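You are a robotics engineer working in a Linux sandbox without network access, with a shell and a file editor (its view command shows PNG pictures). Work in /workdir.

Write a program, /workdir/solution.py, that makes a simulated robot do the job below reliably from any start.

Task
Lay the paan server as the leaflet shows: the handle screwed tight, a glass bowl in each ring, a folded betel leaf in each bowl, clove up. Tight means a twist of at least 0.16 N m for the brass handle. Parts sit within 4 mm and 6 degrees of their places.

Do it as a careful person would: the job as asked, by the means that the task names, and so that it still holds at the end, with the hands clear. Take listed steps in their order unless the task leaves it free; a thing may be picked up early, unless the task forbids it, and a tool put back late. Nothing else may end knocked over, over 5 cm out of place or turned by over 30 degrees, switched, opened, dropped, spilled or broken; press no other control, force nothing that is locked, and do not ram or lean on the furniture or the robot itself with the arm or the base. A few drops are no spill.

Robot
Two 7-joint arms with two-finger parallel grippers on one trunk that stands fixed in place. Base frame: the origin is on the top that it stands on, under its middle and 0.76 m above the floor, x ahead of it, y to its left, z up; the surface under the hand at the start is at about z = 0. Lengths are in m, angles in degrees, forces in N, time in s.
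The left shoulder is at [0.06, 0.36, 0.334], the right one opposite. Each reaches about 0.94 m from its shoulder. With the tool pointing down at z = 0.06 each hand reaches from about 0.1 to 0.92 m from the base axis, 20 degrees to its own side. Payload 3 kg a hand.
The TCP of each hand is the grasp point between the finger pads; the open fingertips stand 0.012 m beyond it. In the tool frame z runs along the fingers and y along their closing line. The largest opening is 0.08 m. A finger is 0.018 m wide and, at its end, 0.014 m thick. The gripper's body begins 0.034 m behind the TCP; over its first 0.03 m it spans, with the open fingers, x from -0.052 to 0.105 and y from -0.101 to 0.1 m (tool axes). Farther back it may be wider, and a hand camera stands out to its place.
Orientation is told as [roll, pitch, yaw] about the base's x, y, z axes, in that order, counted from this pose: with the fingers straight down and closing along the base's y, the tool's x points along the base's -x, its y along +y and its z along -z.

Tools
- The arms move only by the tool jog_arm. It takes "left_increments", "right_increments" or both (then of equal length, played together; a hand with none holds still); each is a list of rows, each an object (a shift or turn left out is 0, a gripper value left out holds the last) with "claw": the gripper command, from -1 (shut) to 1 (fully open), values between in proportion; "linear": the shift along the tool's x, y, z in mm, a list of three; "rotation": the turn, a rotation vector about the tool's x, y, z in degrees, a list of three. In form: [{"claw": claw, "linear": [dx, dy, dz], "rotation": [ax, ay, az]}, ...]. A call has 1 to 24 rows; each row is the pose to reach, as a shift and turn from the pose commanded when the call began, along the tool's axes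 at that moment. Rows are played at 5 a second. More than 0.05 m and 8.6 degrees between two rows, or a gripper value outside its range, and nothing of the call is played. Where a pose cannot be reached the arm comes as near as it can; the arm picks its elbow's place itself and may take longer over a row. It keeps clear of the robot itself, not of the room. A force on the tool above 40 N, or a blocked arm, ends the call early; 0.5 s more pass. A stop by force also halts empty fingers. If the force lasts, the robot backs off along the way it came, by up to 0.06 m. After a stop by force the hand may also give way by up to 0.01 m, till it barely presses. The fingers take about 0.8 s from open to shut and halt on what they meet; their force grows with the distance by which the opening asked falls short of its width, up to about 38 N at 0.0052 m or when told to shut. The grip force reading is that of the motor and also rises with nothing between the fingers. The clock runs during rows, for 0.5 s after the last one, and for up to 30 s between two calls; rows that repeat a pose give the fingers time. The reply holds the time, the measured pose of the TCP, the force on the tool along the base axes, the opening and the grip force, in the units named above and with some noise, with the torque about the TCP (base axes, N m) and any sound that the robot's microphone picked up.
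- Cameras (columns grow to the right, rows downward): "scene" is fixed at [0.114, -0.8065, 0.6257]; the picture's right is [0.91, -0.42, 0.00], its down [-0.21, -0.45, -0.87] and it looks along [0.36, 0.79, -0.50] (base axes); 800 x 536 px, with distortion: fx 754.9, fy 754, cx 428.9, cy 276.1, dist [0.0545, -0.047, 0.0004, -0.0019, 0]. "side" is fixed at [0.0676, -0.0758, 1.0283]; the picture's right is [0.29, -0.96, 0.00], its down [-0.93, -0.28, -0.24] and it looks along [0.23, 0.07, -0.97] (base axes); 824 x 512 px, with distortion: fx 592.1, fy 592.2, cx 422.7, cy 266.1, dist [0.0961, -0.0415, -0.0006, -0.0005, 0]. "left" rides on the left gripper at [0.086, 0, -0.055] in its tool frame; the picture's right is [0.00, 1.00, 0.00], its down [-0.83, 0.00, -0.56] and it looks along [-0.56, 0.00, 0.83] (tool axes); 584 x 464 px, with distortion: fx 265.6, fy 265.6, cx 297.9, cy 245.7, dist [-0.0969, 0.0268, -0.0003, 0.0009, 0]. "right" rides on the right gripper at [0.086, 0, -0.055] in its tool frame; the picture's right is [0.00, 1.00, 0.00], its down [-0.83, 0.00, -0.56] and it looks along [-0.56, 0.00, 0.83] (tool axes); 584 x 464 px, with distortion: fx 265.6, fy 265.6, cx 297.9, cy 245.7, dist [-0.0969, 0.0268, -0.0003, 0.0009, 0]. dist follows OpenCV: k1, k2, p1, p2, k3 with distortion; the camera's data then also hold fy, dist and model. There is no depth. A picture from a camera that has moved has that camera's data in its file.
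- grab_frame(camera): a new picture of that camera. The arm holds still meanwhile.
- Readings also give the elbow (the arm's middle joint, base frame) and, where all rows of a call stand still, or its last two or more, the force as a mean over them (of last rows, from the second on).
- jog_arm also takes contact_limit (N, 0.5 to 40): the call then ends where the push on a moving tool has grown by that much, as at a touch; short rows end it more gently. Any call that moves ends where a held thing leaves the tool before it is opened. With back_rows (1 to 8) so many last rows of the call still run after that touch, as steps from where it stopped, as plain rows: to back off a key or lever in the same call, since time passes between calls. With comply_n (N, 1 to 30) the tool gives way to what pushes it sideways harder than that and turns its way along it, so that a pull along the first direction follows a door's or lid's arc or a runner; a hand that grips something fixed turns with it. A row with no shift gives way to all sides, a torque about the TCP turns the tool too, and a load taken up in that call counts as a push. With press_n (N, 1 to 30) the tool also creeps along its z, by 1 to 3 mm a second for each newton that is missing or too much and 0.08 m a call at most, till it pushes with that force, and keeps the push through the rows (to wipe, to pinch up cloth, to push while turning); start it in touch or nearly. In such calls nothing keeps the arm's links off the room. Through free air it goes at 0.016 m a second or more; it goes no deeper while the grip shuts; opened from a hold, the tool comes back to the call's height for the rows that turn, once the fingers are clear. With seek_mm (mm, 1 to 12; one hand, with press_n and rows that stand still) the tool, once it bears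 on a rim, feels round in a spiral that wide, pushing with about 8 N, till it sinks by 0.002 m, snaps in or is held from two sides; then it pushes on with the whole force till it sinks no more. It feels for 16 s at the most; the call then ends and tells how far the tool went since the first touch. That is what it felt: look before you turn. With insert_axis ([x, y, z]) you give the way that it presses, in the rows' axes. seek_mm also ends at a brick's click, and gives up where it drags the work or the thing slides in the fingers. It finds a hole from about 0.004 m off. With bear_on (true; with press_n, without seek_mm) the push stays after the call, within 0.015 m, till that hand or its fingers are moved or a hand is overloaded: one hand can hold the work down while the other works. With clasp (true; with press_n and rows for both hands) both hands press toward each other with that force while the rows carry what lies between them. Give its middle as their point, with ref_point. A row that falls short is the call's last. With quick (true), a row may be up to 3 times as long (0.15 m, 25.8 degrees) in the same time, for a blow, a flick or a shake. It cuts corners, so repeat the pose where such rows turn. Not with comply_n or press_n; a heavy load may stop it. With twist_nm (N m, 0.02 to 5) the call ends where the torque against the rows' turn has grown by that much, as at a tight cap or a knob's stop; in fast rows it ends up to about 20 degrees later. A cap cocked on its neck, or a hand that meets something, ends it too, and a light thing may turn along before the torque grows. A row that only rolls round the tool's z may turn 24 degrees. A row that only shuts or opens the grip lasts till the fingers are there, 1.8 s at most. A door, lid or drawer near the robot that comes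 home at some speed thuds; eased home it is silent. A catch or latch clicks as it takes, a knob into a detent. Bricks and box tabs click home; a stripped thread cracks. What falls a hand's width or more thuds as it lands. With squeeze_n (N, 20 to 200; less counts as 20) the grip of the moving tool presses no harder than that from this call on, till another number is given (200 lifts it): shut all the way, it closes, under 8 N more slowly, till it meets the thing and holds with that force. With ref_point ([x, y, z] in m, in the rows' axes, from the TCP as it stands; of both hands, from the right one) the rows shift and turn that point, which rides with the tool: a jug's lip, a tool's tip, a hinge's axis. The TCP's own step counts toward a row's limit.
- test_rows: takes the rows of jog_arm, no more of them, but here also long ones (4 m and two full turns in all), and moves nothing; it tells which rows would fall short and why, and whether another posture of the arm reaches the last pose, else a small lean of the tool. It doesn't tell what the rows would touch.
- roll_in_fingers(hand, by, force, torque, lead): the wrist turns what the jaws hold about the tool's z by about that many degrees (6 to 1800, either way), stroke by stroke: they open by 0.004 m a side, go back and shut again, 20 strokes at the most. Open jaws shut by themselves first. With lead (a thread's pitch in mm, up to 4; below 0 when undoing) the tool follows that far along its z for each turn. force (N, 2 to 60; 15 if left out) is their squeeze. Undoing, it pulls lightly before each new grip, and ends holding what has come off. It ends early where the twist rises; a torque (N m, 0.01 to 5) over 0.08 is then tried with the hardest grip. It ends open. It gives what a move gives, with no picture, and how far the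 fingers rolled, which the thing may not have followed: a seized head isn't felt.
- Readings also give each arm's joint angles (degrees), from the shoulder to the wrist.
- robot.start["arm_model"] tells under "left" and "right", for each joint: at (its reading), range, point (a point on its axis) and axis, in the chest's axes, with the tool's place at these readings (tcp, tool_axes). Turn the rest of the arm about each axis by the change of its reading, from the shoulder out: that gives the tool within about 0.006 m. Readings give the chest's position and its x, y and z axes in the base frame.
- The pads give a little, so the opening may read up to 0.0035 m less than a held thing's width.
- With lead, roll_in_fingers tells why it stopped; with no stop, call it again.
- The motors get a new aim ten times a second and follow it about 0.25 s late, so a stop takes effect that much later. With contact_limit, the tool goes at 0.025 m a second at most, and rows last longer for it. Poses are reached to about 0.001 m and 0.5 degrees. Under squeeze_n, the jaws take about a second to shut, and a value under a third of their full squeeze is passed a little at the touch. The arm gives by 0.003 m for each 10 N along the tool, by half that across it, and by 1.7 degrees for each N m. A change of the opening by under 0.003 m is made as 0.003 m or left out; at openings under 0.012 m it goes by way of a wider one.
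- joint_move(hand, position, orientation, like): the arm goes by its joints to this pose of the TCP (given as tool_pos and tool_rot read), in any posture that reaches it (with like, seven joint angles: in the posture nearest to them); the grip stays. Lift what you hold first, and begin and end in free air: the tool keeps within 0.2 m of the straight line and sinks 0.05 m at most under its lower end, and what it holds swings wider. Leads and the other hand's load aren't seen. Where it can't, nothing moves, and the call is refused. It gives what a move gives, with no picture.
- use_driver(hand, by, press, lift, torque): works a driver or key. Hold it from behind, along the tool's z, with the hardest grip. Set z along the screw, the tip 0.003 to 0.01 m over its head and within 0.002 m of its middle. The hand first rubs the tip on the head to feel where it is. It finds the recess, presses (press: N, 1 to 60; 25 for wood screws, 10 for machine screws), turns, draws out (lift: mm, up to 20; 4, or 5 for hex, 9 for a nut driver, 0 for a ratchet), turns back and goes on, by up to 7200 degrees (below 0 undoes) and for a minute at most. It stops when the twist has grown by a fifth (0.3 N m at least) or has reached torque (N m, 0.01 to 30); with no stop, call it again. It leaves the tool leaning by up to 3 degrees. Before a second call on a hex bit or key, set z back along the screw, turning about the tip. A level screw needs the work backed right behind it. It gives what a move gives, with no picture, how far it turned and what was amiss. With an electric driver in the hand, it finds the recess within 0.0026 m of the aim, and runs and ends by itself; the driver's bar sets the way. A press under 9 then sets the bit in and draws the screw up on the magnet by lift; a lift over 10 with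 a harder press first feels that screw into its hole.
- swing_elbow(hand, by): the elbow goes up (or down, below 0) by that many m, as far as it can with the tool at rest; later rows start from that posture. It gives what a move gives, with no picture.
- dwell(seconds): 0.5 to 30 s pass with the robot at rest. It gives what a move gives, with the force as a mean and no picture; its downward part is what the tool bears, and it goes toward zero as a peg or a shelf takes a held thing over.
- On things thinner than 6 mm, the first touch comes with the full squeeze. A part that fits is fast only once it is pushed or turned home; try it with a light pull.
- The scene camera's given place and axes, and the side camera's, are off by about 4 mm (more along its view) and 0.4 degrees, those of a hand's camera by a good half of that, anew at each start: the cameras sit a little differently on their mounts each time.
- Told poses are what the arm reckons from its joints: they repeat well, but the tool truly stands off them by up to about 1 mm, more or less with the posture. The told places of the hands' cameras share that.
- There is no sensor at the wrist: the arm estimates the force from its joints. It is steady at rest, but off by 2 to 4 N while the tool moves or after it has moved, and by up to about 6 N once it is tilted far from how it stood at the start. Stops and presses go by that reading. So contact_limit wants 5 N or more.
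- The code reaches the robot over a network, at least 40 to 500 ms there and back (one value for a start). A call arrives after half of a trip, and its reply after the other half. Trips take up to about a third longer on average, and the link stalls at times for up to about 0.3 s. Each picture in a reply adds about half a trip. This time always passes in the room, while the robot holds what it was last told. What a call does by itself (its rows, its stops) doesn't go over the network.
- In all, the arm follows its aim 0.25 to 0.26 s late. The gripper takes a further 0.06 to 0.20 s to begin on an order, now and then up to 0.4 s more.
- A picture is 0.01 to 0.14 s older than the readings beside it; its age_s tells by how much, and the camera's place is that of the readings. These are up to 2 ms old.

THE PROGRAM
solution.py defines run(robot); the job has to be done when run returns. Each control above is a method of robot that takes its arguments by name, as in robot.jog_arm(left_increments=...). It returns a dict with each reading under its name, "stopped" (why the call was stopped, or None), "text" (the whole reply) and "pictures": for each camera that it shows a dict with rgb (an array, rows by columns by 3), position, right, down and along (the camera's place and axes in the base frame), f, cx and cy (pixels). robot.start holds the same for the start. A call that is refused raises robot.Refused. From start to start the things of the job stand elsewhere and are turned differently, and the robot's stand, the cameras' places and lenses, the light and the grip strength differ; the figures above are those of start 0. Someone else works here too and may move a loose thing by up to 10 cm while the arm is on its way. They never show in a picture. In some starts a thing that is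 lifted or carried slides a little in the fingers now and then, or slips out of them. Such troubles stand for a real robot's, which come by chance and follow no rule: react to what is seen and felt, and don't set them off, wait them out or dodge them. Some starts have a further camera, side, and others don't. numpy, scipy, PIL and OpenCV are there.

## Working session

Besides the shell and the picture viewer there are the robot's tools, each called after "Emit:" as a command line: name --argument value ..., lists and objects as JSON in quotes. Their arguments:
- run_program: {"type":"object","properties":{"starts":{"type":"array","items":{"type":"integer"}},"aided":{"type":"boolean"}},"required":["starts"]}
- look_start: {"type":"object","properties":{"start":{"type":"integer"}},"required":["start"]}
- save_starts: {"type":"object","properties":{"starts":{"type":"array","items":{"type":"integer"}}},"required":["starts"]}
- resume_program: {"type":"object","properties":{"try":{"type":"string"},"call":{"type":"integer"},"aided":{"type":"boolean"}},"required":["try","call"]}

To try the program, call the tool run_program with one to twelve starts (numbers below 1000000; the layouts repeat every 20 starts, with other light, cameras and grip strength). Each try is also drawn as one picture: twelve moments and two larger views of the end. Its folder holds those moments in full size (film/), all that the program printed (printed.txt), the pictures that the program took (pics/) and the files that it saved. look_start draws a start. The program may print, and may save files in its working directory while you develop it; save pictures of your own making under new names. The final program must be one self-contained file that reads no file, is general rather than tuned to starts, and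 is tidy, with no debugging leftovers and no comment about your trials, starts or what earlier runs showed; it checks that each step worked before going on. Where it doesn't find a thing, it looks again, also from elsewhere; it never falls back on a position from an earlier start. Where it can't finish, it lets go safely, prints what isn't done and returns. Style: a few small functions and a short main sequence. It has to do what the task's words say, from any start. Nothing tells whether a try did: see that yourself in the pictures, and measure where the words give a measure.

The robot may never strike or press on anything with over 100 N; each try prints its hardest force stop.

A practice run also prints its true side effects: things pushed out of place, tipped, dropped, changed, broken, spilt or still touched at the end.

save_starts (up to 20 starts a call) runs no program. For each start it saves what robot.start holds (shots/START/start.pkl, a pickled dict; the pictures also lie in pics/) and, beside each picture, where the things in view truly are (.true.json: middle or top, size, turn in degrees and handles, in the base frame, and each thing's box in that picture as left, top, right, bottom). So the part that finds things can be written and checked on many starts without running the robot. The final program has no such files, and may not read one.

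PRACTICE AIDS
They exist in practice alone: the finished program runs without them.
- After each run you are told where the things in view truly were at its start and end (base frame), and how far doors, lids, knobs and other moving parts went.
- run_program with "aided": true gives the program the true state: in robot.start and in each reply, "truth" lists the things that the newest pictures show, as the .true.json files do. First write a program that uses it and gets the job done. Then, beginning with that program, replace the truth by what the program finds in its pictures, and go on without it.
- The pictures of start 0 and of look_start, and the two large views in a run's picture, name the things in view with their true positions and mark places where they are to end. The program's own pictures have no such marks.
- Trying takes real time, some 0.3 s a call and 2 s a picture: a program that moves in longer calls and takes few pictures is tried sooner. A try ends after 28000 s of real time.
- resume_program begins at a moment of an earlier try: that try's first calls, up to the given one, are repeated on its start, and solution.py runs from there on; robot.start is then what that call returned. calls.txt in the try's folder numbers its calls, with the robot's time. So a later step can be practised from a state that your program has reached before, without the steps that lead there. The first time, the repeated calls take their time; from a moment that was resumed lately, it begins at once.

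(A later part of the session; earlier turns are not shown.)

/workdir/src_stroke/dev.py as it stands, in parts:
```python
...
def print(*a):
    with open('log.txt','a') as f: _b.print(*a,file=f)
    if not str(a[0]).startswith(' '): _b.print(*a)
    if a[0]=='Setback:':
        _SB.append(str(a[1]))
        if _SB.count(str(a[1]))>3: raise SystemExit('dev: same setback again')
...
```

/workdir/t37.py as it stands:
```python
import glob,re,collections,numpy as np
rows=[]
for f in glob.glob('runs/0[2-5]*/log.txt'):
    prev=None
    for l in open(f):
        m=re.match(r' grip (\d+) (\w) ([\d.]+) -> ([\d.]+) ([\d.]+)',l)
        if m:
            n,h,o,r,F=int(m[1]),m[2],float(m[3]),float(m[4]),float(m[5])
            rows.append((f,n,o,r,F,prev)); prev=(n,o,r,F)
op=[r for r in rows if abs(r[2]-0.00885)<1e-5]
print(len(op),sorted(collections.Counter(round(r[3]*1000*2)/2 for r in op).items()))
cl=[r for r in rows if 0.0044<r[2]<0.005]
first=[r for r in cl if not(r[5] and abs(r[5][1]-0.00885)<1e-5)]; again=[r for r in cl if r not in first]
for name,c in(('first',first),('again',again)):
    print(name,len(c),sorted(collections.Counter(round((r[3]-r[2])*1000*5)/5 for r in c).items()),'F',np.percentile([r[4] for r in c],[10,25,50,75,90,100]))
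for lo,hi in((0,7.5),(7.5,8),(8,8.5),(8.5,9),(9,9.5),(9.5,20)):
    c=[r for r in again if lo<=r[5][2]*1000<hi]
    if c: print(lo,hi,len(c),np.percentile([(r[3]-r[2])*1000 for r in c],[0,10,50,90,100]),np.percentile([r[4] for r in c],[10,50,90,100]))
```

```bash
cd /workdir && cat >> t37.py <<'E'
print()
for r in sorted(cl,key=lambda r:r[3]-r[2])[:45]: print(r[0][5:-8],r[1],r[2],r[3],r[4],r[5])
print()
for r in sorted(cl,key=lambda r:-r[4])[:10]: print(r[0][5:-8],r[1],r[2],r[3],r[4],r[5])
E
python3 t37.py | tail -58; cat dent.py dent2.py | head -80
```

```text
9.5 20 108 [-0.9978   0.00238  0.3791   0.8888   1.1276 ] [0.   0.35 1.8  3.  ]

023_start45 241 0.0045 0.0024 37.4 (223, 0.013, 0.0126, 0.1)
035_start114 274 0.0048306 0.0032 24.6 (273, 0.00885, 0.0088, 0.0)
025_start64 290 0.0045 0.0031 38.3 (273, 0.013, 0.013, 0.1)
025_start64 293 0.00445 0.0031 38.9 (292, 0.0115, 0.0115, 0.1)
035_start116 351 0.0048306 0.0035 34.5 (350, 0.00885, 0.0086, 0.0)
043_start9 170 0.0048306 0.0035 25.8 (169, 0.00885, 0.0086, 0.1)
030_start93 327 0.0048306 0.0035 35.4 (326, 0.00885, 0.0086, 0.1)
038_start128 265 0.0048306 0.0036 2.2 (264, 0.00885, 0.0086, 0.0)
032_start106 256 0.0048306 0.0036 27.9 (255, 0.00885, 0.0087, 0.0)
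039_start17 262 0.0045 0.0034 0.0 (255, 0.0048112, 0.0049, 2.3)
030_start82 390 0.0045 0.0034 0.1 (383, 0.00485, 0.0048, 1.8)
039_start13 296 0.0045 0.0035 0.0 (289, 0.00485, 0.0048, 1.8)
043_start9 464 0.0045978 0.0036 0.0 (463, 0.00885, 0.0098, 0.1)
047_start9 358 0.004753 0.0038 0.1 (357, 0.00885, 0.0094, 0.1)
039_start9 766 0.004753 0.0038 0.2 (765, 0.00885, 0.0085, 0.0)
039_start3 331 0.0045 0.0036 0.0 (330, 0.02, 0.0197, 0.1)
039_start9 166 0.0045 0.0036 0.0 (165, 0.02, 0.0198, 0.2)
030_start96 170 0.0045 0.0036 0.0 (162, 0.0048112, 0.005, 2.4)
039_start11 205 0.0045 0.0036 0.0 (204, 0.02, 0.0198, 0.0)
039_start1 178 0.0045 0.0036 0.2 (177, 0.02, 0.0198, 0.0)
039_start1 440 0.0045 0.0036 0.1 (433, 0.0048306, 0.0047, 1.6)
030_start93 165 0.0045 0.0036 0.0 (158, 0.00485, 0.0049, 2.1)
035_start118 228 0.00485 0.004 23.9 (211, 0.013, 0.0126, 0.2)
043_start9 461 0.0046172 0.0038 0.0 (460, 0.00885, 0.008, 0.1)
047_start9 349 0.0048112 0.004 0.1 (348, 0.00885, 0.009, 0.0)
025_start78 212 0.0045 0.0037 1.0 (195, 0.013, 0.0129, 0.1)
039_start7 170 0.0045 0.0037 0.0 (169, 0.02, 0.02, 0.1)
043_start9 467 0.0045784 0.0038 0.1 (466, 0.00885, 0.0092, 0.0)
043_start9 437 0.0047724 0.004 0.0 (436, 0.00885, 0.009, 0.1)
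039_start9 483 0.004559 0.0038 0.0 (482, 0.00885, 0.009, 0.0)
043_start9 440 0.004753 0.004 0.1 (439, 0.00885, 0.008, 0.1)
035_start112 200 0.004753 0.004 0.1 (199, 0.00885, 0.009, 0.0)
052_start3 183 0.0048306 0.0041 0.5 (182, 0.00885, 0.009, 0.1)
052_start3 271 0.0048306 0.0041 0.1 (270, 0.00885, 0.0092, 0.1)
035_start112 206 0.0047142 0.004 0.0 (205, 0.00885, 0.009, 0.0)
052_start3 186 0.0048112 0.0041 0.2 (185, 0.00885, 0.0082, 0.0)
039_start15 225 0.0045 0.0038 0.1 (224, 0.02, 0.02, 0.0)
039_start11 410 0.0045 0.0038 0.1 (403, 0.0048306, 0.0047, 1.2)
039_start5 164 0.0045 0.0038 0.0 (163, 0.02, 0.0199, 0.1)
039_start13 205 0.0045 0.0038 0.1 (204, 0.02, 0.0198, 0.1)
039_start13 409 0.0045 0.0038 0.1 (402, 0.0047724, 0.0051, 0.8)
035_start112 212 0.0046754 0.004 0.0 (211, 0.00885, 0.009, 0.1)
052_start3 195 0.004753 0.0041 1.0 (194, 0.00885, 0.0092, 0.1)
052_start3 286 0.0047336 0.0041 0.3 (285, 0.00885, 0.008, 0.1)
039_start9 441 0.0048306 0.0042 0.1 (440, 0.00885, 0.009, 0.1)

025_start64 293 0.00445 0.0031 38.9 (292, 0.0115, 0.0115, 0.1)
025_start64 290 0.0045 0.0031 38.3 (273, 0.013, 0.013, 0.1)
023_start45 241 0.0045 0.0024 37.4 (223, 0.013, 0.0126, 0.1)
030_start93 327 0.0048306 0.0035 35.4 (326, 0.00885, 0.0086, 0.1)
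035_start116 351 0.0048306 0.0035 34.5 (350, 0.00885, 0.0086, 0.0)
032_start106 256 0.0048306 0.0036 27.9 (255, 0.00885, 0.0087, 0.0)
043_start9 170 0.0048306 0.0035 25.8 (169, 0.00885, 0.0086, 0.1)
035_start114 274 0.0048306 0.0032 24.6 (273, 0.00885, 0.0088, 0.0)
035_start118 228 0.00485 0.004 23.9 (211, 0.013, 0.0126, 0.2)
023_start41 213 0.0045 0.0045 5.0 (196, 0.013, 0.0126, 0.1)
from off import *
import re
def measure(W,P):
    P=frame([*P[:2,3],min(LEVELS,key=lambda h:abs(h+.001-P[2,3]))],turn(bearing(P[:,0])))
    x=np.zeros(7)
    def sh(x): return Shape('green',[LEAF.pieces[0]@np.array([[1+x[3]/100,x[5]/100,0],[x[5]/100,1+x[4]/100,0],[0,0,1]])])
    po=lambda x:P@nudge([x[0],x[1],x[6],0,0,x[2]])
    for reach in (0.006,0.003,0.001):
        E=[edges(w,sh(x),po(x),reach) for w in W]
        x=least_squares(lambda x:np.concatenate([(w.project(carried(po(x),sh(x).pieces[0]))@o[k].T).max(0)-(p[k]*o[k]).sum(1) for w,(_,p,o,k) in zip(W,E)]+[x*0.03]),x,loss='soft_l1').x
    return np.linalg.eigvalsh([[x[3],x[5]],[x[5],x[4]]]).round(0),po(x)
for run in sys.argv[1:]:
    run='runs/'+run;V=views(run);o=run[5:]+':'
    for l in open(run+'/log.txt'):
        if m:=re.match(r' clove (\d+) \w+ yaw ([\d.]+) leaf \[(.*?)\] t([\d.]+).* T(\d+)',l) or re.match(r' clove (\d+) \w+ yaw ([\d.]+) leaf \[(.*?)\] t(([\d]+))',l):
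            if int(m[5])>12: continue
            W=[at(run,c) for c in [v['call'] for v in V if v['call']<=int(m[1])][-2:]]
            e,P=measure(W,frame(np.array(m[3].split(),float)/1000,turn(float(m[2]))))
            o+=' {%d,%d: %d %d}'%(*P[:2,3]*1000,*e)
        elif m:=re.match(r' grip (\d+) . (0.00[3-6]\d*) -> (\S+) (\S+)',l): o+=' %.1f>%.1f/%s'%(float(m[2])*1000,float(m[3])*1000,m[4])
        elif m:=re.match(r' grip (\d+) . 0.013 -> \S+ \S+ \[ *(\S+) +(\S+)',l): o+=' to(%d,%d)\n   '%(float(m[2])*1000,float(m[3])*1000)
    print(o)
from off import *
import re
def measure(W,P):
    P=frame([*P[:2,3],min(LEVELS,key=lambda h:abs(h+.001-P[2,3]))],turn(bearing(P[:,0])))
    x=np.zeros(7)
    def sh(x): return Shape('green',[LEAF.pieces[0]@np.array([[1+x[3]/100,x[5]/100,0],[x[5]/100,1+x[4]/100,0],[0,0,1]])])
    po=lambda x:P@nudge([x[0],x[1],x[6],0,0,x[2]])
    for reach in (0.006,0.003,0.001):
        E=[edges(w,sh(x),po(x),reach) for w in W]
        x=least_squares(lambda x:np.concatenate([(w.project(carried(po(x),sh(x).pieces[0]))@o[k].T).max(0)-(p[k]*o[k]).sum(1) for w,(_,p,o,k) in zip(W,E)]+[x*0.03]),x,loss='soft_l1').x
    return np.linalg.eigvalsh([[x[3],x[5]],[x[5],x[4]]]).round(0),po(x)
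for run in sys.argv[1:]:
    run='runs/'+run;V=views(run);o=run[5:]+':'
    for l in open(run+'/log.txt'):
        if m:=re.match(r' clove (\d+) \w+ yaw ([\d.]+) leaf \[(.*?)\] t([\d.]+).* T(\d+)',l) or re.match(r' clove (\d+) \w+ yaw ([\d.]+) leaf \[(.*?)\] t(([\d]+))',l):
            if int(m[5])>12: continue
            W=[at(run,c) for c in [v['call'] for v in V if v['call']<=int(m[1])][-2:]]
            e,P=measure(W,frame(np.array(m[3].split(),float)/1000,turn(float(m[2]))))
            o+=' {%d,%d: %d %d}'%(*P[:2,3]*1000,*e)
        elif m:=re.match(r' grip (\d+) . (0.03\d*) -> (\S+) (\S+)',l): o+=' %.1f>%.1f/%s'%(float(m[2])*1000,float(m[3])*1000,m[4])
        elif m:=re.match(r' grip (\d+) . 0.043 -> \S+ \S+ \[ *(\S+) +(\S+)',l): o+=' to(%d,%d)\n   '%(float(m[2])*1000,float(m[3])*1000)
    print(o)
```

```bash
cd /workdir && for x in "035_start114 274" "035_start116 351" "043_start9 170" "030_start93 327" "032_start106 256" "035_start118 228" "038_start128 265" "023_start45 241" "025_start64 290"; do set -- $x; echo "== $x"; grep -v test: runs/$1/log.txt | grep -B5 -A4 "^ grip $2 " | cut -c1-130; awk -v n=$2 '$1>=n-4 && $1<=n+1 {printf "%s:%s ",$1,$2}' runs/$1/calls.txt; echo; done; cat summ.txt | tail -40 | cut -c1-200
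```

```text
== 035_start114 274
 fit 268 grasp l 3 m0.99 leaf [ 330 -193    8] t0.0
 fit 268 grasp l 1 m0.98 leaf [ 330 -193    8] t0.0
 grip 271 l 0.00485 -> 0.0053 1.1 [ 0.3302 -0.1932  0.0391] [0.1, -0.1, -78.8] [2.5, 1.4, 3.4]
 dwelt 272 0.0053 0.3
 grip 273 l 0.00885 -> 0.0088 0.0 [ 0.3302 -0.1931  0.039 ] [0.1, -0.1, -78.9] [2.5, 1.4, 3.4]
 grip 274 l 0.0048306 -> 0.0032 24.6 [ 0.3302 -0.1932  0.039 ] [0.1, -0.1, -78.8] [2.2, 1.4, 3.4]
 dwelt 275 0.0056 0.0
 grip 276 l 0.00885 -> 0.0091 0.0 [ 0.3302 -0.1931  0.0389] [0.1, -0.1, -78.8] [2.3, 1.3, 3.3]
 grip 277 l 0.0048112 -> 0.0049 1.4 [ 0.3302 -0.1931  0.0388] [0.1, -0.1, -78.8] [2.2, 1.6, 3.4]
 dwelt 278 0.0049 1.0
270:638.6 271:640.0 272:641.5 273:643.2 274:644.8 275:646.5 
== 035_start116 351
 fit 345 grasp r 3 m0.92 leaf [289  91  22] t0.0
 fit 345 grasp r 1 m0.93 leaf [288  91  22] t0.0
 grip 348 r 0.00485 -> 0.0053 0.1 [0.2875 0.0914 0.053 ] [0.0, -0.1, 20.7] [0.9, -1.5, 1.4]
 dwelt 349 0.0053 0.9
 grip 350 r 0.00885 -> 0.0086 0.0 [0.2875 0.0913 0.053 ] [0.0, -0.1, 20.7] [0.7, -1.3, 1.4]
 grip 351 r 0.0048306 -> 0.0035 34.5 [0.2875 0.0913 0.0529] [0.0, -0.1, 20.7] [0.9, -1.5, 1.6]
 dwelt 352 0.0058 0.1
 grip 353 r 0.00885 -> 0.0095 0.1 [0.2875 0.0913 0.0528] [0.0, -0.1, 20.7] [0.8, -1.6, 1.3]
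 grip 354 r 0.0048112 -> 0.005 0.7 [0.2874 0.0913 0.0528] [0.0, -0.1, 20.7] [0.9, -1.5, 1.4]
 dwelt 355 0.005 0.1
347:638.0 348:643.6 349:644.9 350:646.2 351:647.5 352:648.7 
== 043_start9 170
 fit 164 grasp r 3 m0.86 leaf [200 384   0] t0.0 err [ 1.2 -1.9  0.5] T0 y1.9
 fit 164 grasp r 1 m0.68 leaf [200 384   0] t0.0 err [ 1.2 -1.7  0.5] T0 y1.9
 grip 167 r 0.00485 -> 0.0053 0.0 [0.2002 0.3833 0.0332] [0.2, -32.7, 163.6] [1.3, -1.3, 0.3]
 dwelt 168 0.0053 0.3
 grip 169 r 0.00885 -> 0.0086 0.1 [0.2002 0.3833 0.0332] [0.2, -32.7, 163.6] [1.2, -1.3, 0.2]
 grip 170 r 0.0048306 -> 0.0035 25.8 [0.2002 0.3834 0.0332] [0.2, -32.7, 163.6] [1.5, -1.2, 0.5]
 dwelt 171 0.0055 0.1
 grip 172 r 0.00885 -> 0.009 0.0 [0.2002 0.3834 0.0332] [0.2, -32.7, 163.6] [1.1, -1.3, 0.1]
 grip 173 r 0.0048112 -> 0.0048 1.7 [0.2002 0.3834 0.0331] [0.2, -32.7, 163.6] [1.2, -1.2, 0.4]
 dwelt 174 0.0047 1.8
166:402.3 167:402.9 168:406.1 169:406.5 170:407.3 171:412.8 
== 030_start93 327
 fit 321 grasp r 3 m0.86 leaf [436 -51   0] t0.0 err [-0.7 -1.2  0.5] T0 y-1.7
 fit 321 grasp r 1 m0.85 leaf [436 -51   0] t0.0 err [-0.8 -1.   0.5] T0 y-1.7
 grip 324 r 0.00485 -> 0.0053 0.3 [ 0.4358 -0.0502  0.0313] [-0.3, 0.0, 23.2] [2.6, 0.6, 1.2]
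 dwelt 325 0.0053 0.3
 grip 326 r 0.00885 -> 0.0086 0.1 [ 0.4358 -0.0502  0.0312] [-0.3, 0.0, 23.2] [2.8, 0.7, 1.2]
 grip 327 r 0.0048306 -> 0.0035 35.4 [ 0.4358 -0.0502  0.0312] [-0.3, 0.0, 23.2] [2.7, 0.7, 1.0]
 dwelt 328 0.0046 2.5
 green 330 1971.0 0.85 leaf [436 -51  30] t0.3 err [-0.7 -0.8 -0.5] T0 y-1.8
 grip 334 r 0.0045 -> 0.0051 0.1 [0.3635 0.0269 0.1621] [11.6, -2.1, 151.9] [1.5, -0.7, -0.3]
  dropped leaf 334 [0.364 0.027 0.162]
323:683.4 324:684.4 325:685.5 326:686.8 327:688.1 328:689.3 
== 032_start106 256
 fit 250 grasp l 3 m0.88 leaf [362   2  22] t0.0 err [ 0.7 -0.1  1.5] T1 y0.1
 fit 250 grasp l 1 m0.88 leaf [362   2  22] t0.0 err [ 0.9 -0.2  1.5] T1 y0.1
 grip 253 l 0.00485 -> 0.0053 0.0 [0.3622 0.0021 0.0528] [-0.3, -0.1, -134.0] [0.1, -1.9, -1.2]
 dwelt 254 0.0053 0.3
 grip 255 l 0.00885 -> 0.0087 0.0 [0.3623 0.0021 0.0528] [-0.3, -0.1, -134.0] [0.2, -1.8, -1.1]
 grip 256 l 0.0048306 -> 0.0036 27.9 [0.3623 0.0021 0.0527] [-0.3, -0.1, -134.0] [0.0, -1.9, -1.1]
 dwelt 257 0.0046 2.6
 fit 262 check_server l 1 m0.52 server [295   3   0] t0.0 err [ 0.2 -0.9  0. ] T0
 grip 266 l 0.013 -> 0.0128 0.2 [0.3581 0.0042 0.0533] [-0.3, -0.2, -138.9] [-0.3, -1.6, -0.3]
 clove 275 True yaw 30.8 leaf [357   4  22] t0.0 err [ 0.1 -0.3  1.5] T0 y-0.2 f0.97
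252:521.5 253:527.2 254:528.6 255:530.1 256:531.5 257:532.9 
== 035_start118 228
 grip 211 l 0.013 -> 0.0126 0.2 [0.3676 0.0038 0.0528] [-0.1, 0.3, -40.1] [-0.7, -0.2, 0.7]
 clove 220 True yaw 86.5 leaf [ 401 -182    8] t0.0 f0.97
 fit 225 grasp l 1 m1.00 leaf [ 401 -182    8] t0.0
 fit 225 grasp l 3 m1.00 leaf [ 401 -182    8] t0.0
 fit 225 grasp l 1 m1.00 leaf [ 401 -182    8] t0.0
 grip 228 l 0.00485 -> 0.004 23.9 [ 0.4011 -0.1819  0.0396] [0.0, 0.0, -103.4] [-0.6, 0.8, -0.4]
 dwelt 229 0.0048 2.0
 green 231 1178.0 0.87 leaf [ 401 -182   38] t0.0
 green 235 2881.0 0.89 leaf [275 -50  80] t0.3
 fit 235 check_server l 1 m0.43 server [305   6   0] t0.0
224:454.3 225:454.5 226:455.8 227:458.1 228:459.1 229:460.4 
== 038_start128 265
 fit 259 grasp l 3 m0.97 leaf [ 399 -269    8] t0.0
 fit 259 grasp l 1 m0.98 leaf [ 399 -269    8] t0.0
 grip 262 l 0.00485 -> 0.0053 0.2 [ 0.3994 -0.2683  0.0388] [0.0, -0.1, -116.3] [0.9, -1.1, 1.9]
 dwelt 263 0.0053 0.0
 grip 264 l 0.00885 -> 0.0086 0.0 [ 0.3995 -0.2683  0.0388] [0.0, -0.1, -116.3] [1.0, -1.1, 1.7]
 grip 265 l 0.0048306 -> 0.0036 2.2 [ 0.3995 -0.2683  0.0388] [0.0, -0.1, -116.3] [0.9, -1.1, 1.7]
 dwelt 266 0.0046 1.7
 green 268 1978.0 0.93 leaf [ 400 -268   37] t0.1
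 green 272 3286.0 0.86 leaf [ 273 -102   79] t0.1
 fit 272 check_server l 1 m0.34 server [304 -45   0] t0.0
261:472.0 262:477.5 263:478.6 264:479.9 265:481.1 266:482.3 
== 023_start45 241
 grip 223 r 0.013 -> 0.0126 0.1 [0.3683 0.1539 0.0524] [0.0, 0.0, 140.1] [-0.6, -0.3, 1.0]
 clove 233 True yaw 9.0 leaf [465  25   3] t23.8 err [-0.1 -0.9 -1.4] T22 y-1.5
 fit 238 grasp r 1 m0.75 leaf [466  24   2] t22.0 err [ 0.8 -1.7 -2. ] T22 y-0.6
 fit 238 grasp r 3 m0.92 leaf [465  24   3] t24.8 err [-0.2 -1.  -1.1] T22 y-1.7
 fit 238 grasp r 1 m0.78 leaf [465  24   3] t24.8 err [-0.2 -1.  -1. ] T22 y-1.7
 grip 241 r 0.0045 -> 0.0024 37.4 [0.4671 0.0374 0.0318] [-24.4, 5.3, -0.1] [-0.2, 0.1, -1.2]
 green 244 1580.0 0.76 leaf [464  24  33] t24.8 err [-2.9  1.  -1.3] T26 y-4.7
 green 248 3207.0 0.78 leaf [274  99  81] t0.2 err [-2.5  0.4 -0.9] T1 y-4.8
 fit 250 check_server r 1 m0.52 server [304 154   0] t0.0 err [-0.6 -0.6  0. ] T0
 grip 252 r 0.013 -> 0.0129 0.1 [0.2733 0.0989 0.0527] [0.3, 0.3, 20.2] [-0.8, 1.5, 0.0]
237:461.1 238:461.1 239:462.4 240:464.6 241:466.2 242:467.4 
== 025_start64 290
 grip 273 l 0.013 -> 0.013 0.1 [0.3172 0.055  0.0522] [-0.2, 0.0, -40.4] [0.2, 0.8, -0.7]
 clove 282 True yaw 63.8 leaf [ 361 -151    8] t0.0 err [-0.2 -0.1  0.5] T0 y-0.2
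 fit 287 grasp l 1 m1.00 leaf [ 361 -151    8] t0.0 err [-0.1 -0.1  0.5] T0 y-0.0
 fit 287 grasp l 3 m1.00 leaf [ 361 -151    8] t0.0 err [-0.2 -0.1  0.5] T0 y-0.1
 fit 287 grasp l 1 m1.00 leaf [ 361 -151    8] t0.0 err [-0.1 -0.1  0.5] T0 y-0.1
 grip 290 l 0.0045 -> 0.0031 38.3 [ 0.3609 -0.151   0.039 ] [-0.1, -0.1, -125.7] [-0.2, 1.8, -1.4]
 dwelt 291 0.0053 0.1
 grip 292 l 0.0115 -> 0.0115 0.1 [ 0.3609 -0.151   0.0388] [-0.1, -0.1, -125.7] [-0.2, 1.8, -1.5]
 grip 293 l 0.00445 -> 0.0031 38.9 [ 0.3609 -0.151   0.0388] [-0.1, -0.1, -125.7] [-0.2, 1.8, -1.5]
 dwelt 294 0.005 0.4
286:658.6 287:659.0 288:660.7 289:663.2 290:665.3 291:666.9 
    lid (0.6, -0.48, 0.093) [0.06, 0.059, 0.014] -102.0 0 [0.086, 0.1] 
    paan server (0.31, -0.046, 0.016) [0.224, 0.224, 0.032] -90.0 0 [0.0, 0.032] 
    side plate (0.31, -0.635, 0.01) [0.17, 0.167, 0.02] -90.0 0 [0.0, 0.02] 
    steel cup of cardamom pods (0.415, -0.435, 0.02) [0.074, 0.072, 0.04] -90.0 0 [0.0, 0.04] 
    steel cup of fennel seeds (0.38, -0.35, 0.02) [0.074, 0.072, 0.04] -90.0 0 [0.0, 0.04] 
    steel cup of rock sugar (0.47, -0.355, 0.02) [0.074, 0.072, 0.04] -90.0 0 [0.0, 0.04] 
== 18 ['scene', 'right', 'left', 'side'] [0.537, 0.0597, 0.3285] [0.4381, -0.3851, 0.3097] [0.0, 0.0, 0.0] [0.0001, -0.0002, 0.3342] scene [0.2413 0.6688 0.6193] side [0.0189 0.0863 0.9904]
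    brass handle (0.458, -0.183, 0.071) [0.028, 0.028, 0.125] -87.0 0 [0.008, 0.133] 
    folded betel leaf (0.2, -0.187, 0.02) [0.042, 0.044, 0.025] -109.0 0 [0.008, 0.033] 
    folded betel leaf (0.307, -0.185, 0.02) [0.042, 0.044, 0.025] -15.0 0 [0.008, 0.033] 
    folded betel leaf (0.398, -0.184, 0.02) [0.042, 0.044, 0.025] -154.0 0 [0.008, 0.033] 
    glass bowl (0.635, 0.254, 0.027) [0.096, 0.095, 0.054] -13.0 0 [0.0, 0.054] 
    glass serving bowl (0.237, 0.2, 0.035) [0.096, 0.095, 0.054] -90.0 0 [0.008, 0.062] 
    glass serving bowl (0.355, 0.2, 0.035) [0.096, 0.095, 0.054] -50.0 0 [0.008, 0.062] 
    glass serving bowl (0.473, 0.2, 0.035) [0.096, 0.095, 0.054] -10.0 0 [0.008, 0.062] 
    honey jar (0.6, -0.43, 0.048) [0.07, 0.07, 0.096] -102.0 0 [0.0, 0.096] 
    leaflet (0.641, -0.048, 0.133) [0.42, 0.193, 0.265] -90.0 0 [0.0, 0.265] 
    lid (0.56, -0.6, 0.059) [0.17, 0.098, 0.017] -12.0 0 [0.051, 0.068] 
    lid (0.6, -0.43, 0.093) [0.06, 0.059, 0.014] -102.0 0 [0.086, 0.1] 
    paan server (0.305, 0.005, 0.016) [0.224, 0.224, 0.032] -90.0 0 [0.0, 0.032] 
    steel cup of cardamom pods (0.415, -0.385, 0.02) [0.074, 0.072, 0.04] -90.0 0 [0.0, 0.04] 
    steel cup of fennel seeds (0.38, -0.3, 0.02) [0.074, 0.072, 0.04] -90.0 0 [0.0, 0.04] 
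    steel cup of rock sugar (0.47, -0.305, 0.02) [0.074, 0.072, 0.04] -90.0 0 [0.0, 0.04] 
== 19 ['scene', 'right', 'left', 'side'] [0.6079, 0.2808, 0.3356] [0.5634, -0.2569, 0.2752] [0.0, 0.0, 0.0] [-0.0002, -0.0001, 0.3339] scene [0.1138 0.7693 0.6663] side [ 0.1181 -0.1358  1.0269]
    brass handle (0.466, -0.08, 0.071) [0.028, 0.028, 0.125] -90.0 0 [0.008, 0.133] 
    folded betel leaf (0.207, -0.123, 0.02) [0.042, 0.044, 0.025] -171.0 0 [0.008, 0.033] 
    folded betel leaf (0.312, -0.053, 0.02) [0.042, 0.044, 0.025] -160.0 0 [0.008, 0.033] 
    folded betel leaf (0.405, -0.067, 0.02) [0.042, 0.044, 0.025] 177.0 0 [0.008, 0.033] 
    glass bowl (0.684, 0.347, 0.027) [0.096, 0.095, 0.054] -3.0 0 [0.0, 0.054] 
    glass serving bowl (0.237, 0.3, 0.035) [0.096, 0.095, 0.054] -90.0 0 [0.008, 0.062] 
    glass serving bowl (0.355, 0.3, 0.035) [0.096, 0.095, 0.054] -50.0 0 [0.008, 0.062] 
    glass serving bowl (0.485, 0.264, 0.035) [0.096, 0.095, 0.054] 92.0 0 [0.008, 0.062] 
    honey jar (0.6, -0.33, 0.048) [0.07, 0.07, 0.096] -102.0 0 [0.0, 0.096] 
    leaflet (0.643, 0.07, 0.133) [0.42, 0.193, 0.265] -90.0 0 [0.0, 0.265] 
    lid (0.56, -0.5, 0.059) [0.17, 0.098, 0.017] -12.0 0 [0.051, 0.068] 
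    lid (0.6, -0.33, 0.093) [0.06, 0.059, 0.014] -102.0 0 [0.086, 0.1] 
    paan server (0.305, 0.105, 0.016) [0.224, 0.224, 0.032] -90.0 0 [0.0, 0.032] 
    steel cup of cardamom pods (0.415, -0.285, 0.02) [0.074, 0.072, 0.04] -90.0 0 [0.0, 0.04] 
    steel cup of fennel seeds (0.38, -0.2, 0.02) [0.074, 0.072, 0.04] -90.0 0 [0.0, 0.04] 
    steel cup of rock sugar (0.47, -0.205, 0.02) [0.074, 0.072, 0.04] -90.0 0 [0.0, 0.04] 
```

```bash
cd /workdir && cat > probe.py <<'E'
def run(robot):
    s=robot.start
    print(s['clock'],s['left_grip_width'],s['left_grasp_force'],s['stopped'])
    s=robot.jog_arm(left_increments=[{'claw':0.013/0.04-1}])
    print(s['clock'],s['left_grip_width'],s['left_grasp_force'],s['stopped'])
E
cp probe.py solution.py
```

```text
(no output)
```

Emit:
resume_program --try "054_start152" --call 208

```text
start 152: the program ran to its end; ended at 431 s after 1 calls; force stops 0; side effects: none; picture: runs/060_start152/film.png
truly, at the start (base frame, m): paan server middle [0.32, 0.054, 0.016], turned -89.0 degrees; glass serving bowl middle [0.237, 0.25, 0.035], turned -90.0 degrees; folded betel leaf middle [0.181, -0.143, 0.015], turned -122.0 degrees; glass serving bowl middle [0.355, 0.25, 0.035], turned -50.0 degrees; folded betel leaf middle [0.264, -0.117, 0.02], turned 109.0 degrees; glass serving bowl middle [0.473, 0.25, 0.035], turned -10.0 degrees; folded betel leaf middle [0.347, -0.141, 0.02], turned -135.0 degrees; brass handle middle [0.47, -0.138, 0.071], turned -90.0 degrees; leaflet middle [0.645, 0.036, 0.133], turned -89.0 degrees; lid middle [0.6, -0.38, 0.093], turned -102.0 degrees; lid middle [0.56, -0.55, 0.059], turned -12.0 degrees; honey jar middle [0.6, -0.38, 0.048], turned -102.0 degrees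; food box middle [0.56, -0.55, 0.03], turned -12.0 degrees; steel cup of cardamom pods middle [0.415, -0.335, 0.02], turned -90.0 degrees; glass bowl middle [0.688, 0.312, 0.027], turned 0.0 degrees; folded betel leaf piece middle [0.683, 0.312, 0.011], its own corners [[0.676, 0.299, 0.011], [0.676, 0.3, 0.014], [0.696, 0.324, 0.017], [0.699, 0.324, 0.016]], 51% lying open
truly, at the end (base frame, m): paan server middle [0.32, 0.054, 0.016], turned -89.0 degrees; glass serving bowl middle [0.288, -0.003, 0.043], turned -135.0 degrees; folded betel leaf middle [0.288, 0.106, 0.033], turned -88.0 degrees; glass serving bowl middle [0.382, 0.054, 0.043], turned -63.0 degrees; folded betel leaf middle [0.263, -0.117, 0.02], turned 109.0 degrees; glass serving bowl middle [0.288, 0.109, 0.043], turned 5.0 degrees; folded betel leaf middle [0.347, -0.141, 0.02], turned -135.0 degrees; brass handle middle [0.32, 0.054, 0.082], turned -58.0 degrees; leaf board middle [0.355, -0.138, 0.01], turned -90.0 degrees; steel cup of fennel seeds middle [0.38, -0.25, 0.02], turned -90.0 degrees; steel cup of rock sugar middle [0.47, -0.255, 0.02], turned -90.0 degrees; steel cup of cardamom pods middle [0.415, -0.335, 0.02], turned -90.0 degrees; side plate middle [0.31, -0.535, 0.01], turned -90.0 degrees; lid middle [0.56, -0.55, 0.059], turned -12.0 degrees; bowl board middle [0.355, 0.25, 0.004], turned -90.0 degrees; leaflet middle [0.645, 0.036, 0.133], turned -89.0 degrees
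429.7 0.0035 19.2 None
430.8 0.0133 0.0 None
```

```bash
cd /workdir && cp sol_053.py solution.py; cat > t38.py <<'E'
import glob,re,collections,numpy as np
rows=[]
for f in sorted(glob.glob('runs/0[3-5]*/log.txt')):
    T={int(l.split()[0]):float(l.split()[1]) for l in open(f.replace('log','calls')) if l[0].isdigit()}
    L=[l for l in open(f) if l.startswith((' grip',' dwelt'))]
    prev=None
    for i,l in enumerate(L):
        m=re.match(r' grip (\d+) (\w) ([\d.]+) -> ([\d.]+) ([\d.]+)',l)
        if m:
            n,o,r,F=int(m[1]),float(m[3]),float(m[4]),float(m[5])
            if 0.0046<o<0.005 and i+1<len(L) and L[i+1].startswith(' dwelt') and n in T and n+1 in T:
                d=L[i+1].split(); rows.append((f[5:-8],n,prev[1] if prev else 0,round(o*1e3,2),r*1e3,F,float(d[2])*1e3,float(d[3]),round(T[n]-T[n-1],1),round(T[n+1]-T[n],1)))
            prev=(o,round(r*1e3,1))
import pickle; pickle.dump(rows,open('v/rows.pkl','wb'))
print(len(rows))
A=np.array([r[2:] for r in rows])
for name,k in(('first',A[:,0]>11),('again',A[:,0]<=11)):
    B=A[k]; print(name,len(B),'ok',np.mean((B[:,5]>1.3)&(B[:,4]<5.24)).round(2),'spike',np.sum(B[:,3]>8),'dwelt',sorted(collections.Counter((np.round(B[:,4]*5)/5).tolist()).items()))
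for r in rows[:70]: print(r)
E
python3 t38.py
```

```text
818
first 235 ok 0.28 spike 1 dwelt [(4.4, 2), (4.6, 12), (4.8, 56), (5.0, 33), (5.2, 66), (5.4, 12), (5.6, 33), (5.8, 20), (6.0, 1)]
again 583 ok 0.34 spike 5 dwelt [(3.8, 2), (4.0, 7), (4.2, 14), (4.4, 33), (4.6, 42), (4.8, 177), (5.0, 88), (5.2, 114), (5.4, 5), (5.6, 67), (5.8, 34)]
('030_start80', 157, 23.8, 4.85, 4.8, 3.4, 4.6, 2.7, 1.0, 1.3)
('030_start80', 287, 5.3, 4.85, 5.0, 0.7, 5.0, 0.7, 1.0, 1.3)
('030_start80', 290, 8.2, 4.83, 4.8, 1.7, 4.8, 1.8, 1.3, 1.3)
('030_start80', 324, 12.7, 4.85, 5.3, 0.4, 5.3, 0.2, 1.1, 1.2)
('030_start80', 327, 8.6, 4.83, 5.5, 0.1, 5.5, 0.6, 1.3, 1.2)
('030_start80', 330, 9.4, 4.81, 4.8, 2.0, 4.8, 1.4, 1.3, 1.3)
('030_start80', 384, 5.5, 4.85, 5.5, 0.1, 5.5, 0.0, 1.1, 1.2)
('030_start80', 387, 8.9, 4.83, 5.8, 0.0, 5.8, 0.2, 1.3, 1.3)
('030_start80', 390, 9.4, 4.81, 5.0, 0.8, 5.0, 0.6, 1.3, 1.2)
('030_start80', 393, 8.2, 4.79, 4.8, 1.5, 4.8, 1.8, 1.4, 1.3)
('030_start82', 215, 23.5, 4.85, 5.4, 0.1, 5.4, 0.0, 1.0, 1.1)
('030_start82', 218, 9.2, 4.83, 5.1000000000000005, 1.5, 5.1000000000000005, 1.1, 1.4, 1.2)
('030_start82', 221, 7.8, 4.81, 5.8, 0.0, 5.8, 0.0, 1.9, 1.2)
('030_start82', 224, 9.2, 4.79, 5.1000000000000005, 1.0, 5.1000000000000005, 1.1, 1.2, 1.2)
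('030_start82', 227, 8.2, 4.77, 4.8, 2.1, 4.8, 1.6, 1.3, 1.2)
('030_start82', 356, 5.4, 4.85, 4.8, 2.5, 4.8, 2.5, 1.3, 1.2)
('030_start82', 383, 12.6, 4.85, 4.8, 1.8, 4.8, 1.7, 1.0, 1.1)
('030_start88', 164, 24.1, 4.85, 4.8, 2.2, 4.8, 1.3, 1.2, 1.3)
('030_start88', 167, 9.5, 4.83, 5.1000000000000005, 0.2, 5.1000000000000005, 0.7, 1.3, 1.3)
('030_start88', 170, 8.2, 4.81, 4.8, 2.5, 4.8, 2.5, 1.5, 1.3)
('030_start88', 266, 5.1, 4.85, 5.1000000000000005, 2.0, 4.8, 2.2, 1.1, 1.4)
('030_start88', 292, 12.9, 4.85, 5.1000000000000005, 1.1, 5.1000000000000005, 0.8, 1.1, 1.4)
('030_start88', 295, 7.8, 4.83, 5.8, 0.0, 5.8, 0.1, 1.4, 1.4)
('030_start88', 298, 9.5, 4.81, 5.1000000000000005, 0.5, 5.1000000000000005, 0.6, 5.7, 1.3)
('030_start88', 301, 8.5, 4.79, 5.1000000000000005, 0.8, 5.1000000000000005, 1.4, 1.4, 1.3)
('030_start88', 351, 4.1, 4.85, 5.8, 0.1, 5.8, 0.0, 1.2, 1.3)
('030_start88', 354, 9.5, 4.83, 5.1000000000000005, 0.4, 5.1000000000000005, 0.7, 5.7, 1.3)
('030_start88', 357, 8.5, 4.81, 4.8, 2.6, 4.8, 1.3, 1.6, 1.4)
('030_start88', 360, 9.2, 4.79, 4.8, 1.8, 4.8, 1.8, 1.3, 1.4)
('030_start91', 154, 24.1, 4.85, 5.6, 0.0, 5.6, 0.0, 1.1, 1.2)
('030_start91', 157, 9.0, 4.83, 4.8, 3.5, 4.5, 2.8, 1.3, 1.3)
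('030_start91', 212, 5.0, 4.85, 5.6, 0.1, 5.6, 0.1, 1.1, 1.3)
('030_start91', 215, 9.0, 4.83, 4.8, 3.2, 4.5, 2.9, 1.5, 1.2)
('030_start91', 243, 12.6, 4.85, 5.3, 0.1, 5.3, 0.0, 5.6, 1.2)
('030_start91', 246, 8.7, 4.83, 5.8999999999999995, 0.1, 5.8999999999999995, 0.1, 1.3, 1.2)
('030_start91', 249, 9.5, 4.81, 5.6, 0.1, 5.6, 0.1, 1.4, 1.2)
('030_start91', 252, 9.2, 4.79, 5.0, 1.9, 5.0, 0.8, 1.2, 1.2)
('030_start91', 255, 9.8, 4.77, 5.6, 0.0, 5.6, 0.1, 1.0, 1.3)
('030_start91', 258, 9.2, 4.75, 5.0, 1.0, 5.0, 1.1, 1.4, 1.2)
('030_start91', 261, 9.8, 4.73, 5.6, 0.1, 5.6, 0.0, 1.2, 1.2)
('030_start91', 264, 9.5, 4.71, 5.0, 0.9, 5.0, 0.8, 1.2, 1.2)
('030_start91', 267, 8.1, 4.69, 4.5, 3.0, 4.5, 2.5, 1.3, 1.2)
('030_start91', 348, 48.7, 4.85, 5.0, 0.3, 5.0, 0.6, 5.6, 1.2)
('030_start91', 351, 8.4, 4.83, 5.0, 1.5, 5.0, 0.5, 1.6, 1.2)
('030_start91', 354, 9.8, 4.81, 5.3, 0.5, 5.3, 0.4, 2.4, 1.1)
('030_start91', 357, 8.4, 4.79, 5.0, 1.5, 5.0, 1.3, 1.2, 1.3)
('030_start91', 360, 8.1, 4.77, 4.5, 2.6, 4.5, 2.2, 1.3, 1.2)
('030_start93', 158, 24.4, 4.85, 4.8999999999999995, 2.1, 4.8999999999999995, 2.5, 1.0, 1.1)
('030_start93', 290, 3.6, 4.85, 4.8, 3.3, 4.7, 2.4, 1.0, 1.2)
('030_start93', 324, 12.7, 4.85, 5.3, 0.3, 5.3, 0.3, 1.0, 1.1)
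('030_start93', 327, 8.6, 4.83, 3.5, 35.4, 4.6, 2.5, 1.3, 1.2)
('030_start93', 384, 5.1, 4.85, 5.6, 0.1, 5.6, 0.0, 0.9, 1.2)
('030_start93', 387, 9.2, 4.83, 4.8999999999999995, 1.6, 4.8999999999999995, 1.7, 1.2, 1.2)
('030_start96', 156, 24.1, 4.85, 5.3, 0.4, 5.3, 0.9, 5.8, 1.3)
('030_start96', 159, 8.5, 4.83, 5.2, 1.0, 5.2, 0.6, 1.4, 1.3)
('030_start96', 162, 8.4, 4.81, 5.0, 2.4, 5.0, 1.6, 1.4, 1.4)
('030_start96', 305, 3.6, 4.85, 4.8, 3.6, 4.7, 2.6, 1.1, 1.3)
('030_start96', 334, 12.6, 4.85, 5.1000000000000005, 1.4, 5.0, 1.0, 1.1, 1.3)
('030_start96', 337, 8.0, 4.83, 4.7, 2.9, 4.6, 2.4, 1.4, 1.3)
('030_start99', 163, 23.4, 4.85, 5.0, 0.7, 5.0, 0.2, 1.2, 1.3)
('030_start99', 166, 8.3, 4.83, 5.0, 1.1, 5.0, 1.8, 1.4, 1.3)
('030_start99', 291, 4.0, 4.85, 5.3, 0.7, 5.3, 1.1, 5.7, 1.3)
('030_start99', 294, 8.6, 4.83, 5.3, 0.1, 5.3, 0.6, 1.4, 1.3)
('030_start99', 297, 8.6, 4.81, 5.3, 0.5, 5.3, 0.2, 1.4, 1.3)
('030_start99', 300, 8.3, 4.79, 5.0, 1.1, 5.0, 1.2, 1.4, 1.3)
('030_start99', 303, 9.9, 4.77, 5.8999999999999995, 0.0, 5.8999999999999995, 0.1, 1.3, 1.4)
('030_start99', 306, 9.6, 4.75, 5.0, 0.8, 5.0, 1.0, 1.5, 1.2)
('030_start99', 309, 9.9, 4.73, 5.6, 0.1, 5.6, 0.1, 1.5, 1.2)
('030_start99', 312, 9.2, 4.71, 5.0, 0.6, 5.0, 0.3, 5.7, 1.3)
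('030_start99', 315, 8.3, 4.69, 4.6, 2.2, 4.6, 2.1, 1.5, 1.2)
```

```bash
cd /workdir && grep -h -A1 "grip .* 0.03[5-7][0-9]* ->" runs/0[3-5]*/log.txt | grep -v "^--" | awk '/grip/{o=$4; r=$6; f=$7} /dwelt/{printf "%s>%s/%s:%s  ", o*1000, r*1000, f, $4}' | cut -c1-2500; echo; ls runs/054_start153/pics | grep png | tr '\n' ' '; echo;  awk '$1>140{printf "%s:%s:%s ", $1,int($2),substr($4,1,1)}' runs/054_start153/calls.txt
```

```text
37.5>36.7/2.7:3.1  37.5>37.7/0.3:1.1  37.35>38/1.8:1.5  37.5>38.6/3.0:2.5  37.5>35.3/3.6:3.3  37.5>31.3/13.5:9.5  37.5>37.1/3.0:3.2  37.5>37.8/1.9:1.2  37.35>36.7/2.0:0.8  37.2>35.6/1.9:0.6  37.05>36.7/1.5:0.7  36.9>37.1/1.7:0.5  36.75>35.3/1.8:1.4  37.5>35.6/2.2:1.6  37.5>37.4/7.6:0.9  37.35>33.5/13.3:0.1  37.2>37.8/1.2:0.1  37.05>37.4/1.8:0.9  36.9>37.1/6.5:0.9  36.75>37.6/1.5:0.2  36.6>37/1.1:0.6  36.45>37/2.3:1.7  37.5>37.7/0.8:1.3  37.35>37.3/0.6:1.2  37.2>37.3/1.1:0.8  37.05>31.4/9.8:1.4  37.5>38.4/3.6:2.6  37.5>35.7/1.4:0.5  37.35>37.1/0.5:0.2  37.2>37.1/0.0:0.1  37.05>37.1/0.1:0.1  36.9>37.1/0.3:0.0  36.75>37.4/0.1:0.0  36.6>36.8/0.0:0.1  36.45>36.8/0.2:0.1  36.3>36.8/0.4:0.3  36.15>35.7/0.2:0.2  36>35.7/0.1:0.0  35.85>35.7/0.0:0.0  35.7>35.7/0.0:0.1  35.55>35.7/0.2:0.1  35.4>35.7/0.0:0.1  35.25>35.7/0.0:0.1  37.5>36.5/1.9:0.6  37.35>31/0.2:0.0  37.2>37.7/0.1:0.1  37.05>36.8/0.8:0.1  36.9>36.8/0.4:0.6  36.75>37.1/0.4:0.4  36.6>37.7/0.0:0.1  36.45>34.5/1.9:0.1  36.3>34.5/1.2:1.6  37.5>36.1/2.5:2.9  37.5>35.6/4.1:0.4  37.35>36.1/1.5:1.0  37.2>37.3/1.5:0.6  37.05>31/10.4:1.0  36.9>30.8/10.7:0.4  36.75>30.5/10.2:0.6  36.6>30.4/10.2:0.7  36.45>30.5/10.8:1.9  37.5>35.8/3.9:2.7  37.5>31.7/10.8:1.1  37.35>36.8/1.5:1.4  

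000_left.png 000_right.png 000_scene.png 000_side.png 011_left.png 016_left.png 019_left.png 023_left.png 026_left.png 036_right.png 039_right.png 043_right.png 046_right.png 050_right.png 056_right.png 064_right.png 069_right.png 077_right.png 086_right.png 091_right.png 098_right.png 103_right.png 109_right.png 115_right.png 121_right.png 126_right.png 131_right.png 137_right.png 143_right.png 146_right.png 152_right.png 156_right.png 159_right.png 169_left.png 174_left.png 179_left.png 201_left.png 206_left.png 213_left.png 218_left.png 269_left.png 272_left.png 279_right.png 282_right.png 285_right.png 288_right.png 296_left.png 300_left.png 306_left.png 312_left.png 316_left.png 324_left.png 330_left.png 377_left.png 380_left.png 387_right.png 390_right.png 394_right.png 397_right.png 404_left.png 408_left.png 414_left.png 426_left.png 431_left.png 441_left.png 445_left.png 455_right.png 461_right.png 466_right.png 481_left.png 485_left.png 490_left.png 500_left.png 505_left.png 515_left.png 519_left.png 528_right.png 532_right.png 536_right.png 540_right.png 550_left.png 565_left.png 568_left.png 577_left.png 581_left.png 
141:319:j 142:319:t 143:325:j 144:327:j 145:328:j 146:331:j 147:331:g 148:331:t 149:334:j 150:337:j 151:337:g 152:338:t 153:338:t 154:341:j 155:346:j 156:346:g 157:347:j 158:350:j 159:351:j 160:352:d 161:353:j 162:355:j 163:356:d 164:357:j 165:358:j 166:360:d 167:361:j 168:362:j 169:364:d 170:365:j 171:366:j 172:367:d 173:368:j 174:370:j 175:371:d 176:372:j 177:373:g 178:373:t 179:379:j 180:383:j 181:383:g 182:383:t 183:385:j 184:387:j 185:388:j 186:388:t 187:389:j 188:389:g 189:390:t 190:395:j 191:400:j 192:400:g 193:400:t 194:401:j 195:404:j 196:405:j 197:406:t 198:406:t 199:407:j 200:407:t 201:407:t 202:408:j 203:408:t 204:408:t 205:409:j 206:409:t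 207:410:t 208:411:j 209:411:t 210:411:t 211:412:j 212:412:t 213:412:t 214:412:t 215:413:j 216:413:t 217:414:t 218:414:t 219:414:t 220:415:j 221:415:t 222:415:t 223:415:t 224:416:j 225:416:t 226:417:t 227:417:t 228:418:j 229:418:t 230:418:t 231:418:t 232:419:j 233:419:t 234:419:t 235:420:t 236:421:j 237:421:t 238:422:j 239:422:t 240:428:j 241:428:j 242:429:g 243:429:t 244:431:j 245:431:g 246:431:t 247:435:j 248:441:j 249:441:t 250:445:j 251:445:g 252:445:t 253:447:j 254:447:g 255:456:t 256:458:j 257:458:g 258:458:t 259:462:j 260:463:g 261:463:t 262:469:j 263:470:t 264:475:j 265:478:j 266:480:j 267:480:g 268:480:t 269:483:j 270:486:j 271:486:g 272:488:t 273:488:t 274:490:j 275:495:j 276:495:g 277:497:j 278:499:j 279:500:j 280:501:d 281:503:j 282:503:g 283:503:t 284:509:j 285:513:j 286:513:g 287:514:t 288:514:j 289:516:j 290:518:j 291:519:j 292:519:t 293:520:j 294:520:g 295:521:t 296:526:j 297:527:j 298:533:j 299:533:g 300:533:t 301:534:j 302:537:j 303:538:j 304:539:t 305:539:t 306:540:j 307:540:t 308:540:t 309:541:j 310:541:t 311:541:t 312:542:j 313:543:t 314:543:t 315:544:j 316:544:t 317:544:t 318:545:j 319:545:t 320:545:t 321:545:t 322:547:j 323:547:t 324:547:t 325:547:t 326:547:t 327:548:j 328:548:t 329:548:t 330:548:t 331:549:j 332:550:t 333:550:t 334:550:t 335:551:j 336:551:t 337:551:t 338:551:t 339:552:j 340:552:t 341:554:j 342:554:t 343:560:j 344:560:j 345:561:g 346:561:t 347:563:j 348:563:g 349:563:t 350:567:j 351:568:j 352:570:j 353:570:t 354:574:j 355:574:g 356:574:t 357:576:j 358:576:g 359:583:t 360:585:j 361:585:g 362:586:t 363:590:j 364:590:g 365:590:t 366:597:j 367:597:t 368:602:j 369:604:j 370:609:j 371:609:g 372:609:t 373:613:j 374:615:j 375:615:g 376:618:t 377:618:t 378:620:j 379:624:j 380:624:g 381:625:j 382:628:j 383:629:j 384:630:d 385:631:j 386:633:j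 387:634:d 388:635:j 389:636:j 390:638:d 391:639:j 392:639:g 393:640:t 394:645:j 395:647:j 396:648:j 397:648:g 398:649:t 399:649:j 400:653:j 401:654:j 402:656:j 403:656:t 404:660:j 405:662:j 406:662:g 407:663:t 408:666:j 409:669:j 410:669:g 411:672:t 412:677:j 413:679:j 414:684:j 415:684:t 416:684:t 417:689:j 418:694:j 419:694:g 420:695:j 421:698:j 422:699:j 423:700:d 424:702:j 425:702:g 426:703:t 427:708:j 428:709:j 429:710:j 430:710:g 431:711:t 432:711:j 433:715:j 434:716:j 435:718:j 436:718:t 437:724:j 438:725:j 439:732:j 440:732:t 441:738:j 442:740:j 443:742:j 444:743:g 445:743:t 446:746:j 447:748:j 448:748:g 449:750:t 450:750:t 451:752:j 452:757:j 453:758:g 454:759:j 455:761:j 456:762:j 457:763:d 458:765:j 459:766:j 460:767:d 461:769:j 462:769:g 463:769:t 464:775:j 465:775:j 466:776:j 467:776:g 468:777:t 469:777:j 470:781:j 471:782:j 472:784:j 473:784:t 474:789:j 475:794:j 476:795:j 477:795:g 478:795:t 479:799:j 480:801:j 481:801:g 482:802:t 483:807:j 484:808:j 485:814:j 486:814:t 487:819:j 488:821:j 489:821:g 490:821:t 491:825:j 492:826:j 493:826:g 494:826:t 495:830:j 496:831:j 497:831:g 498:832:t 499:836:j 500:837:j 501:837:g 502:841:t 503:847:j 504:848:j 505:848:t 506:849:t 507:854:j 508:855:j 509:859:j 510:859:g 511:860:j 512:862:j 513:863:j 514:864:d 515:866:j 516:867:j 517:868:d 518:870:j 519:871:j 520:872:d 521:873:j 522:875:j 523:876:d 524:877:j 525:877:g 526:877:t 527:878:j 528:878:g 529:878:t 530:879:j 531:880:j 532:881:j 533:883:j 534:883:t 535:887:j 536:888:j 537:888:g 538:888:t 539:892:j 540:893:j 541:893:g 542:894:t 543:899:j 
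```

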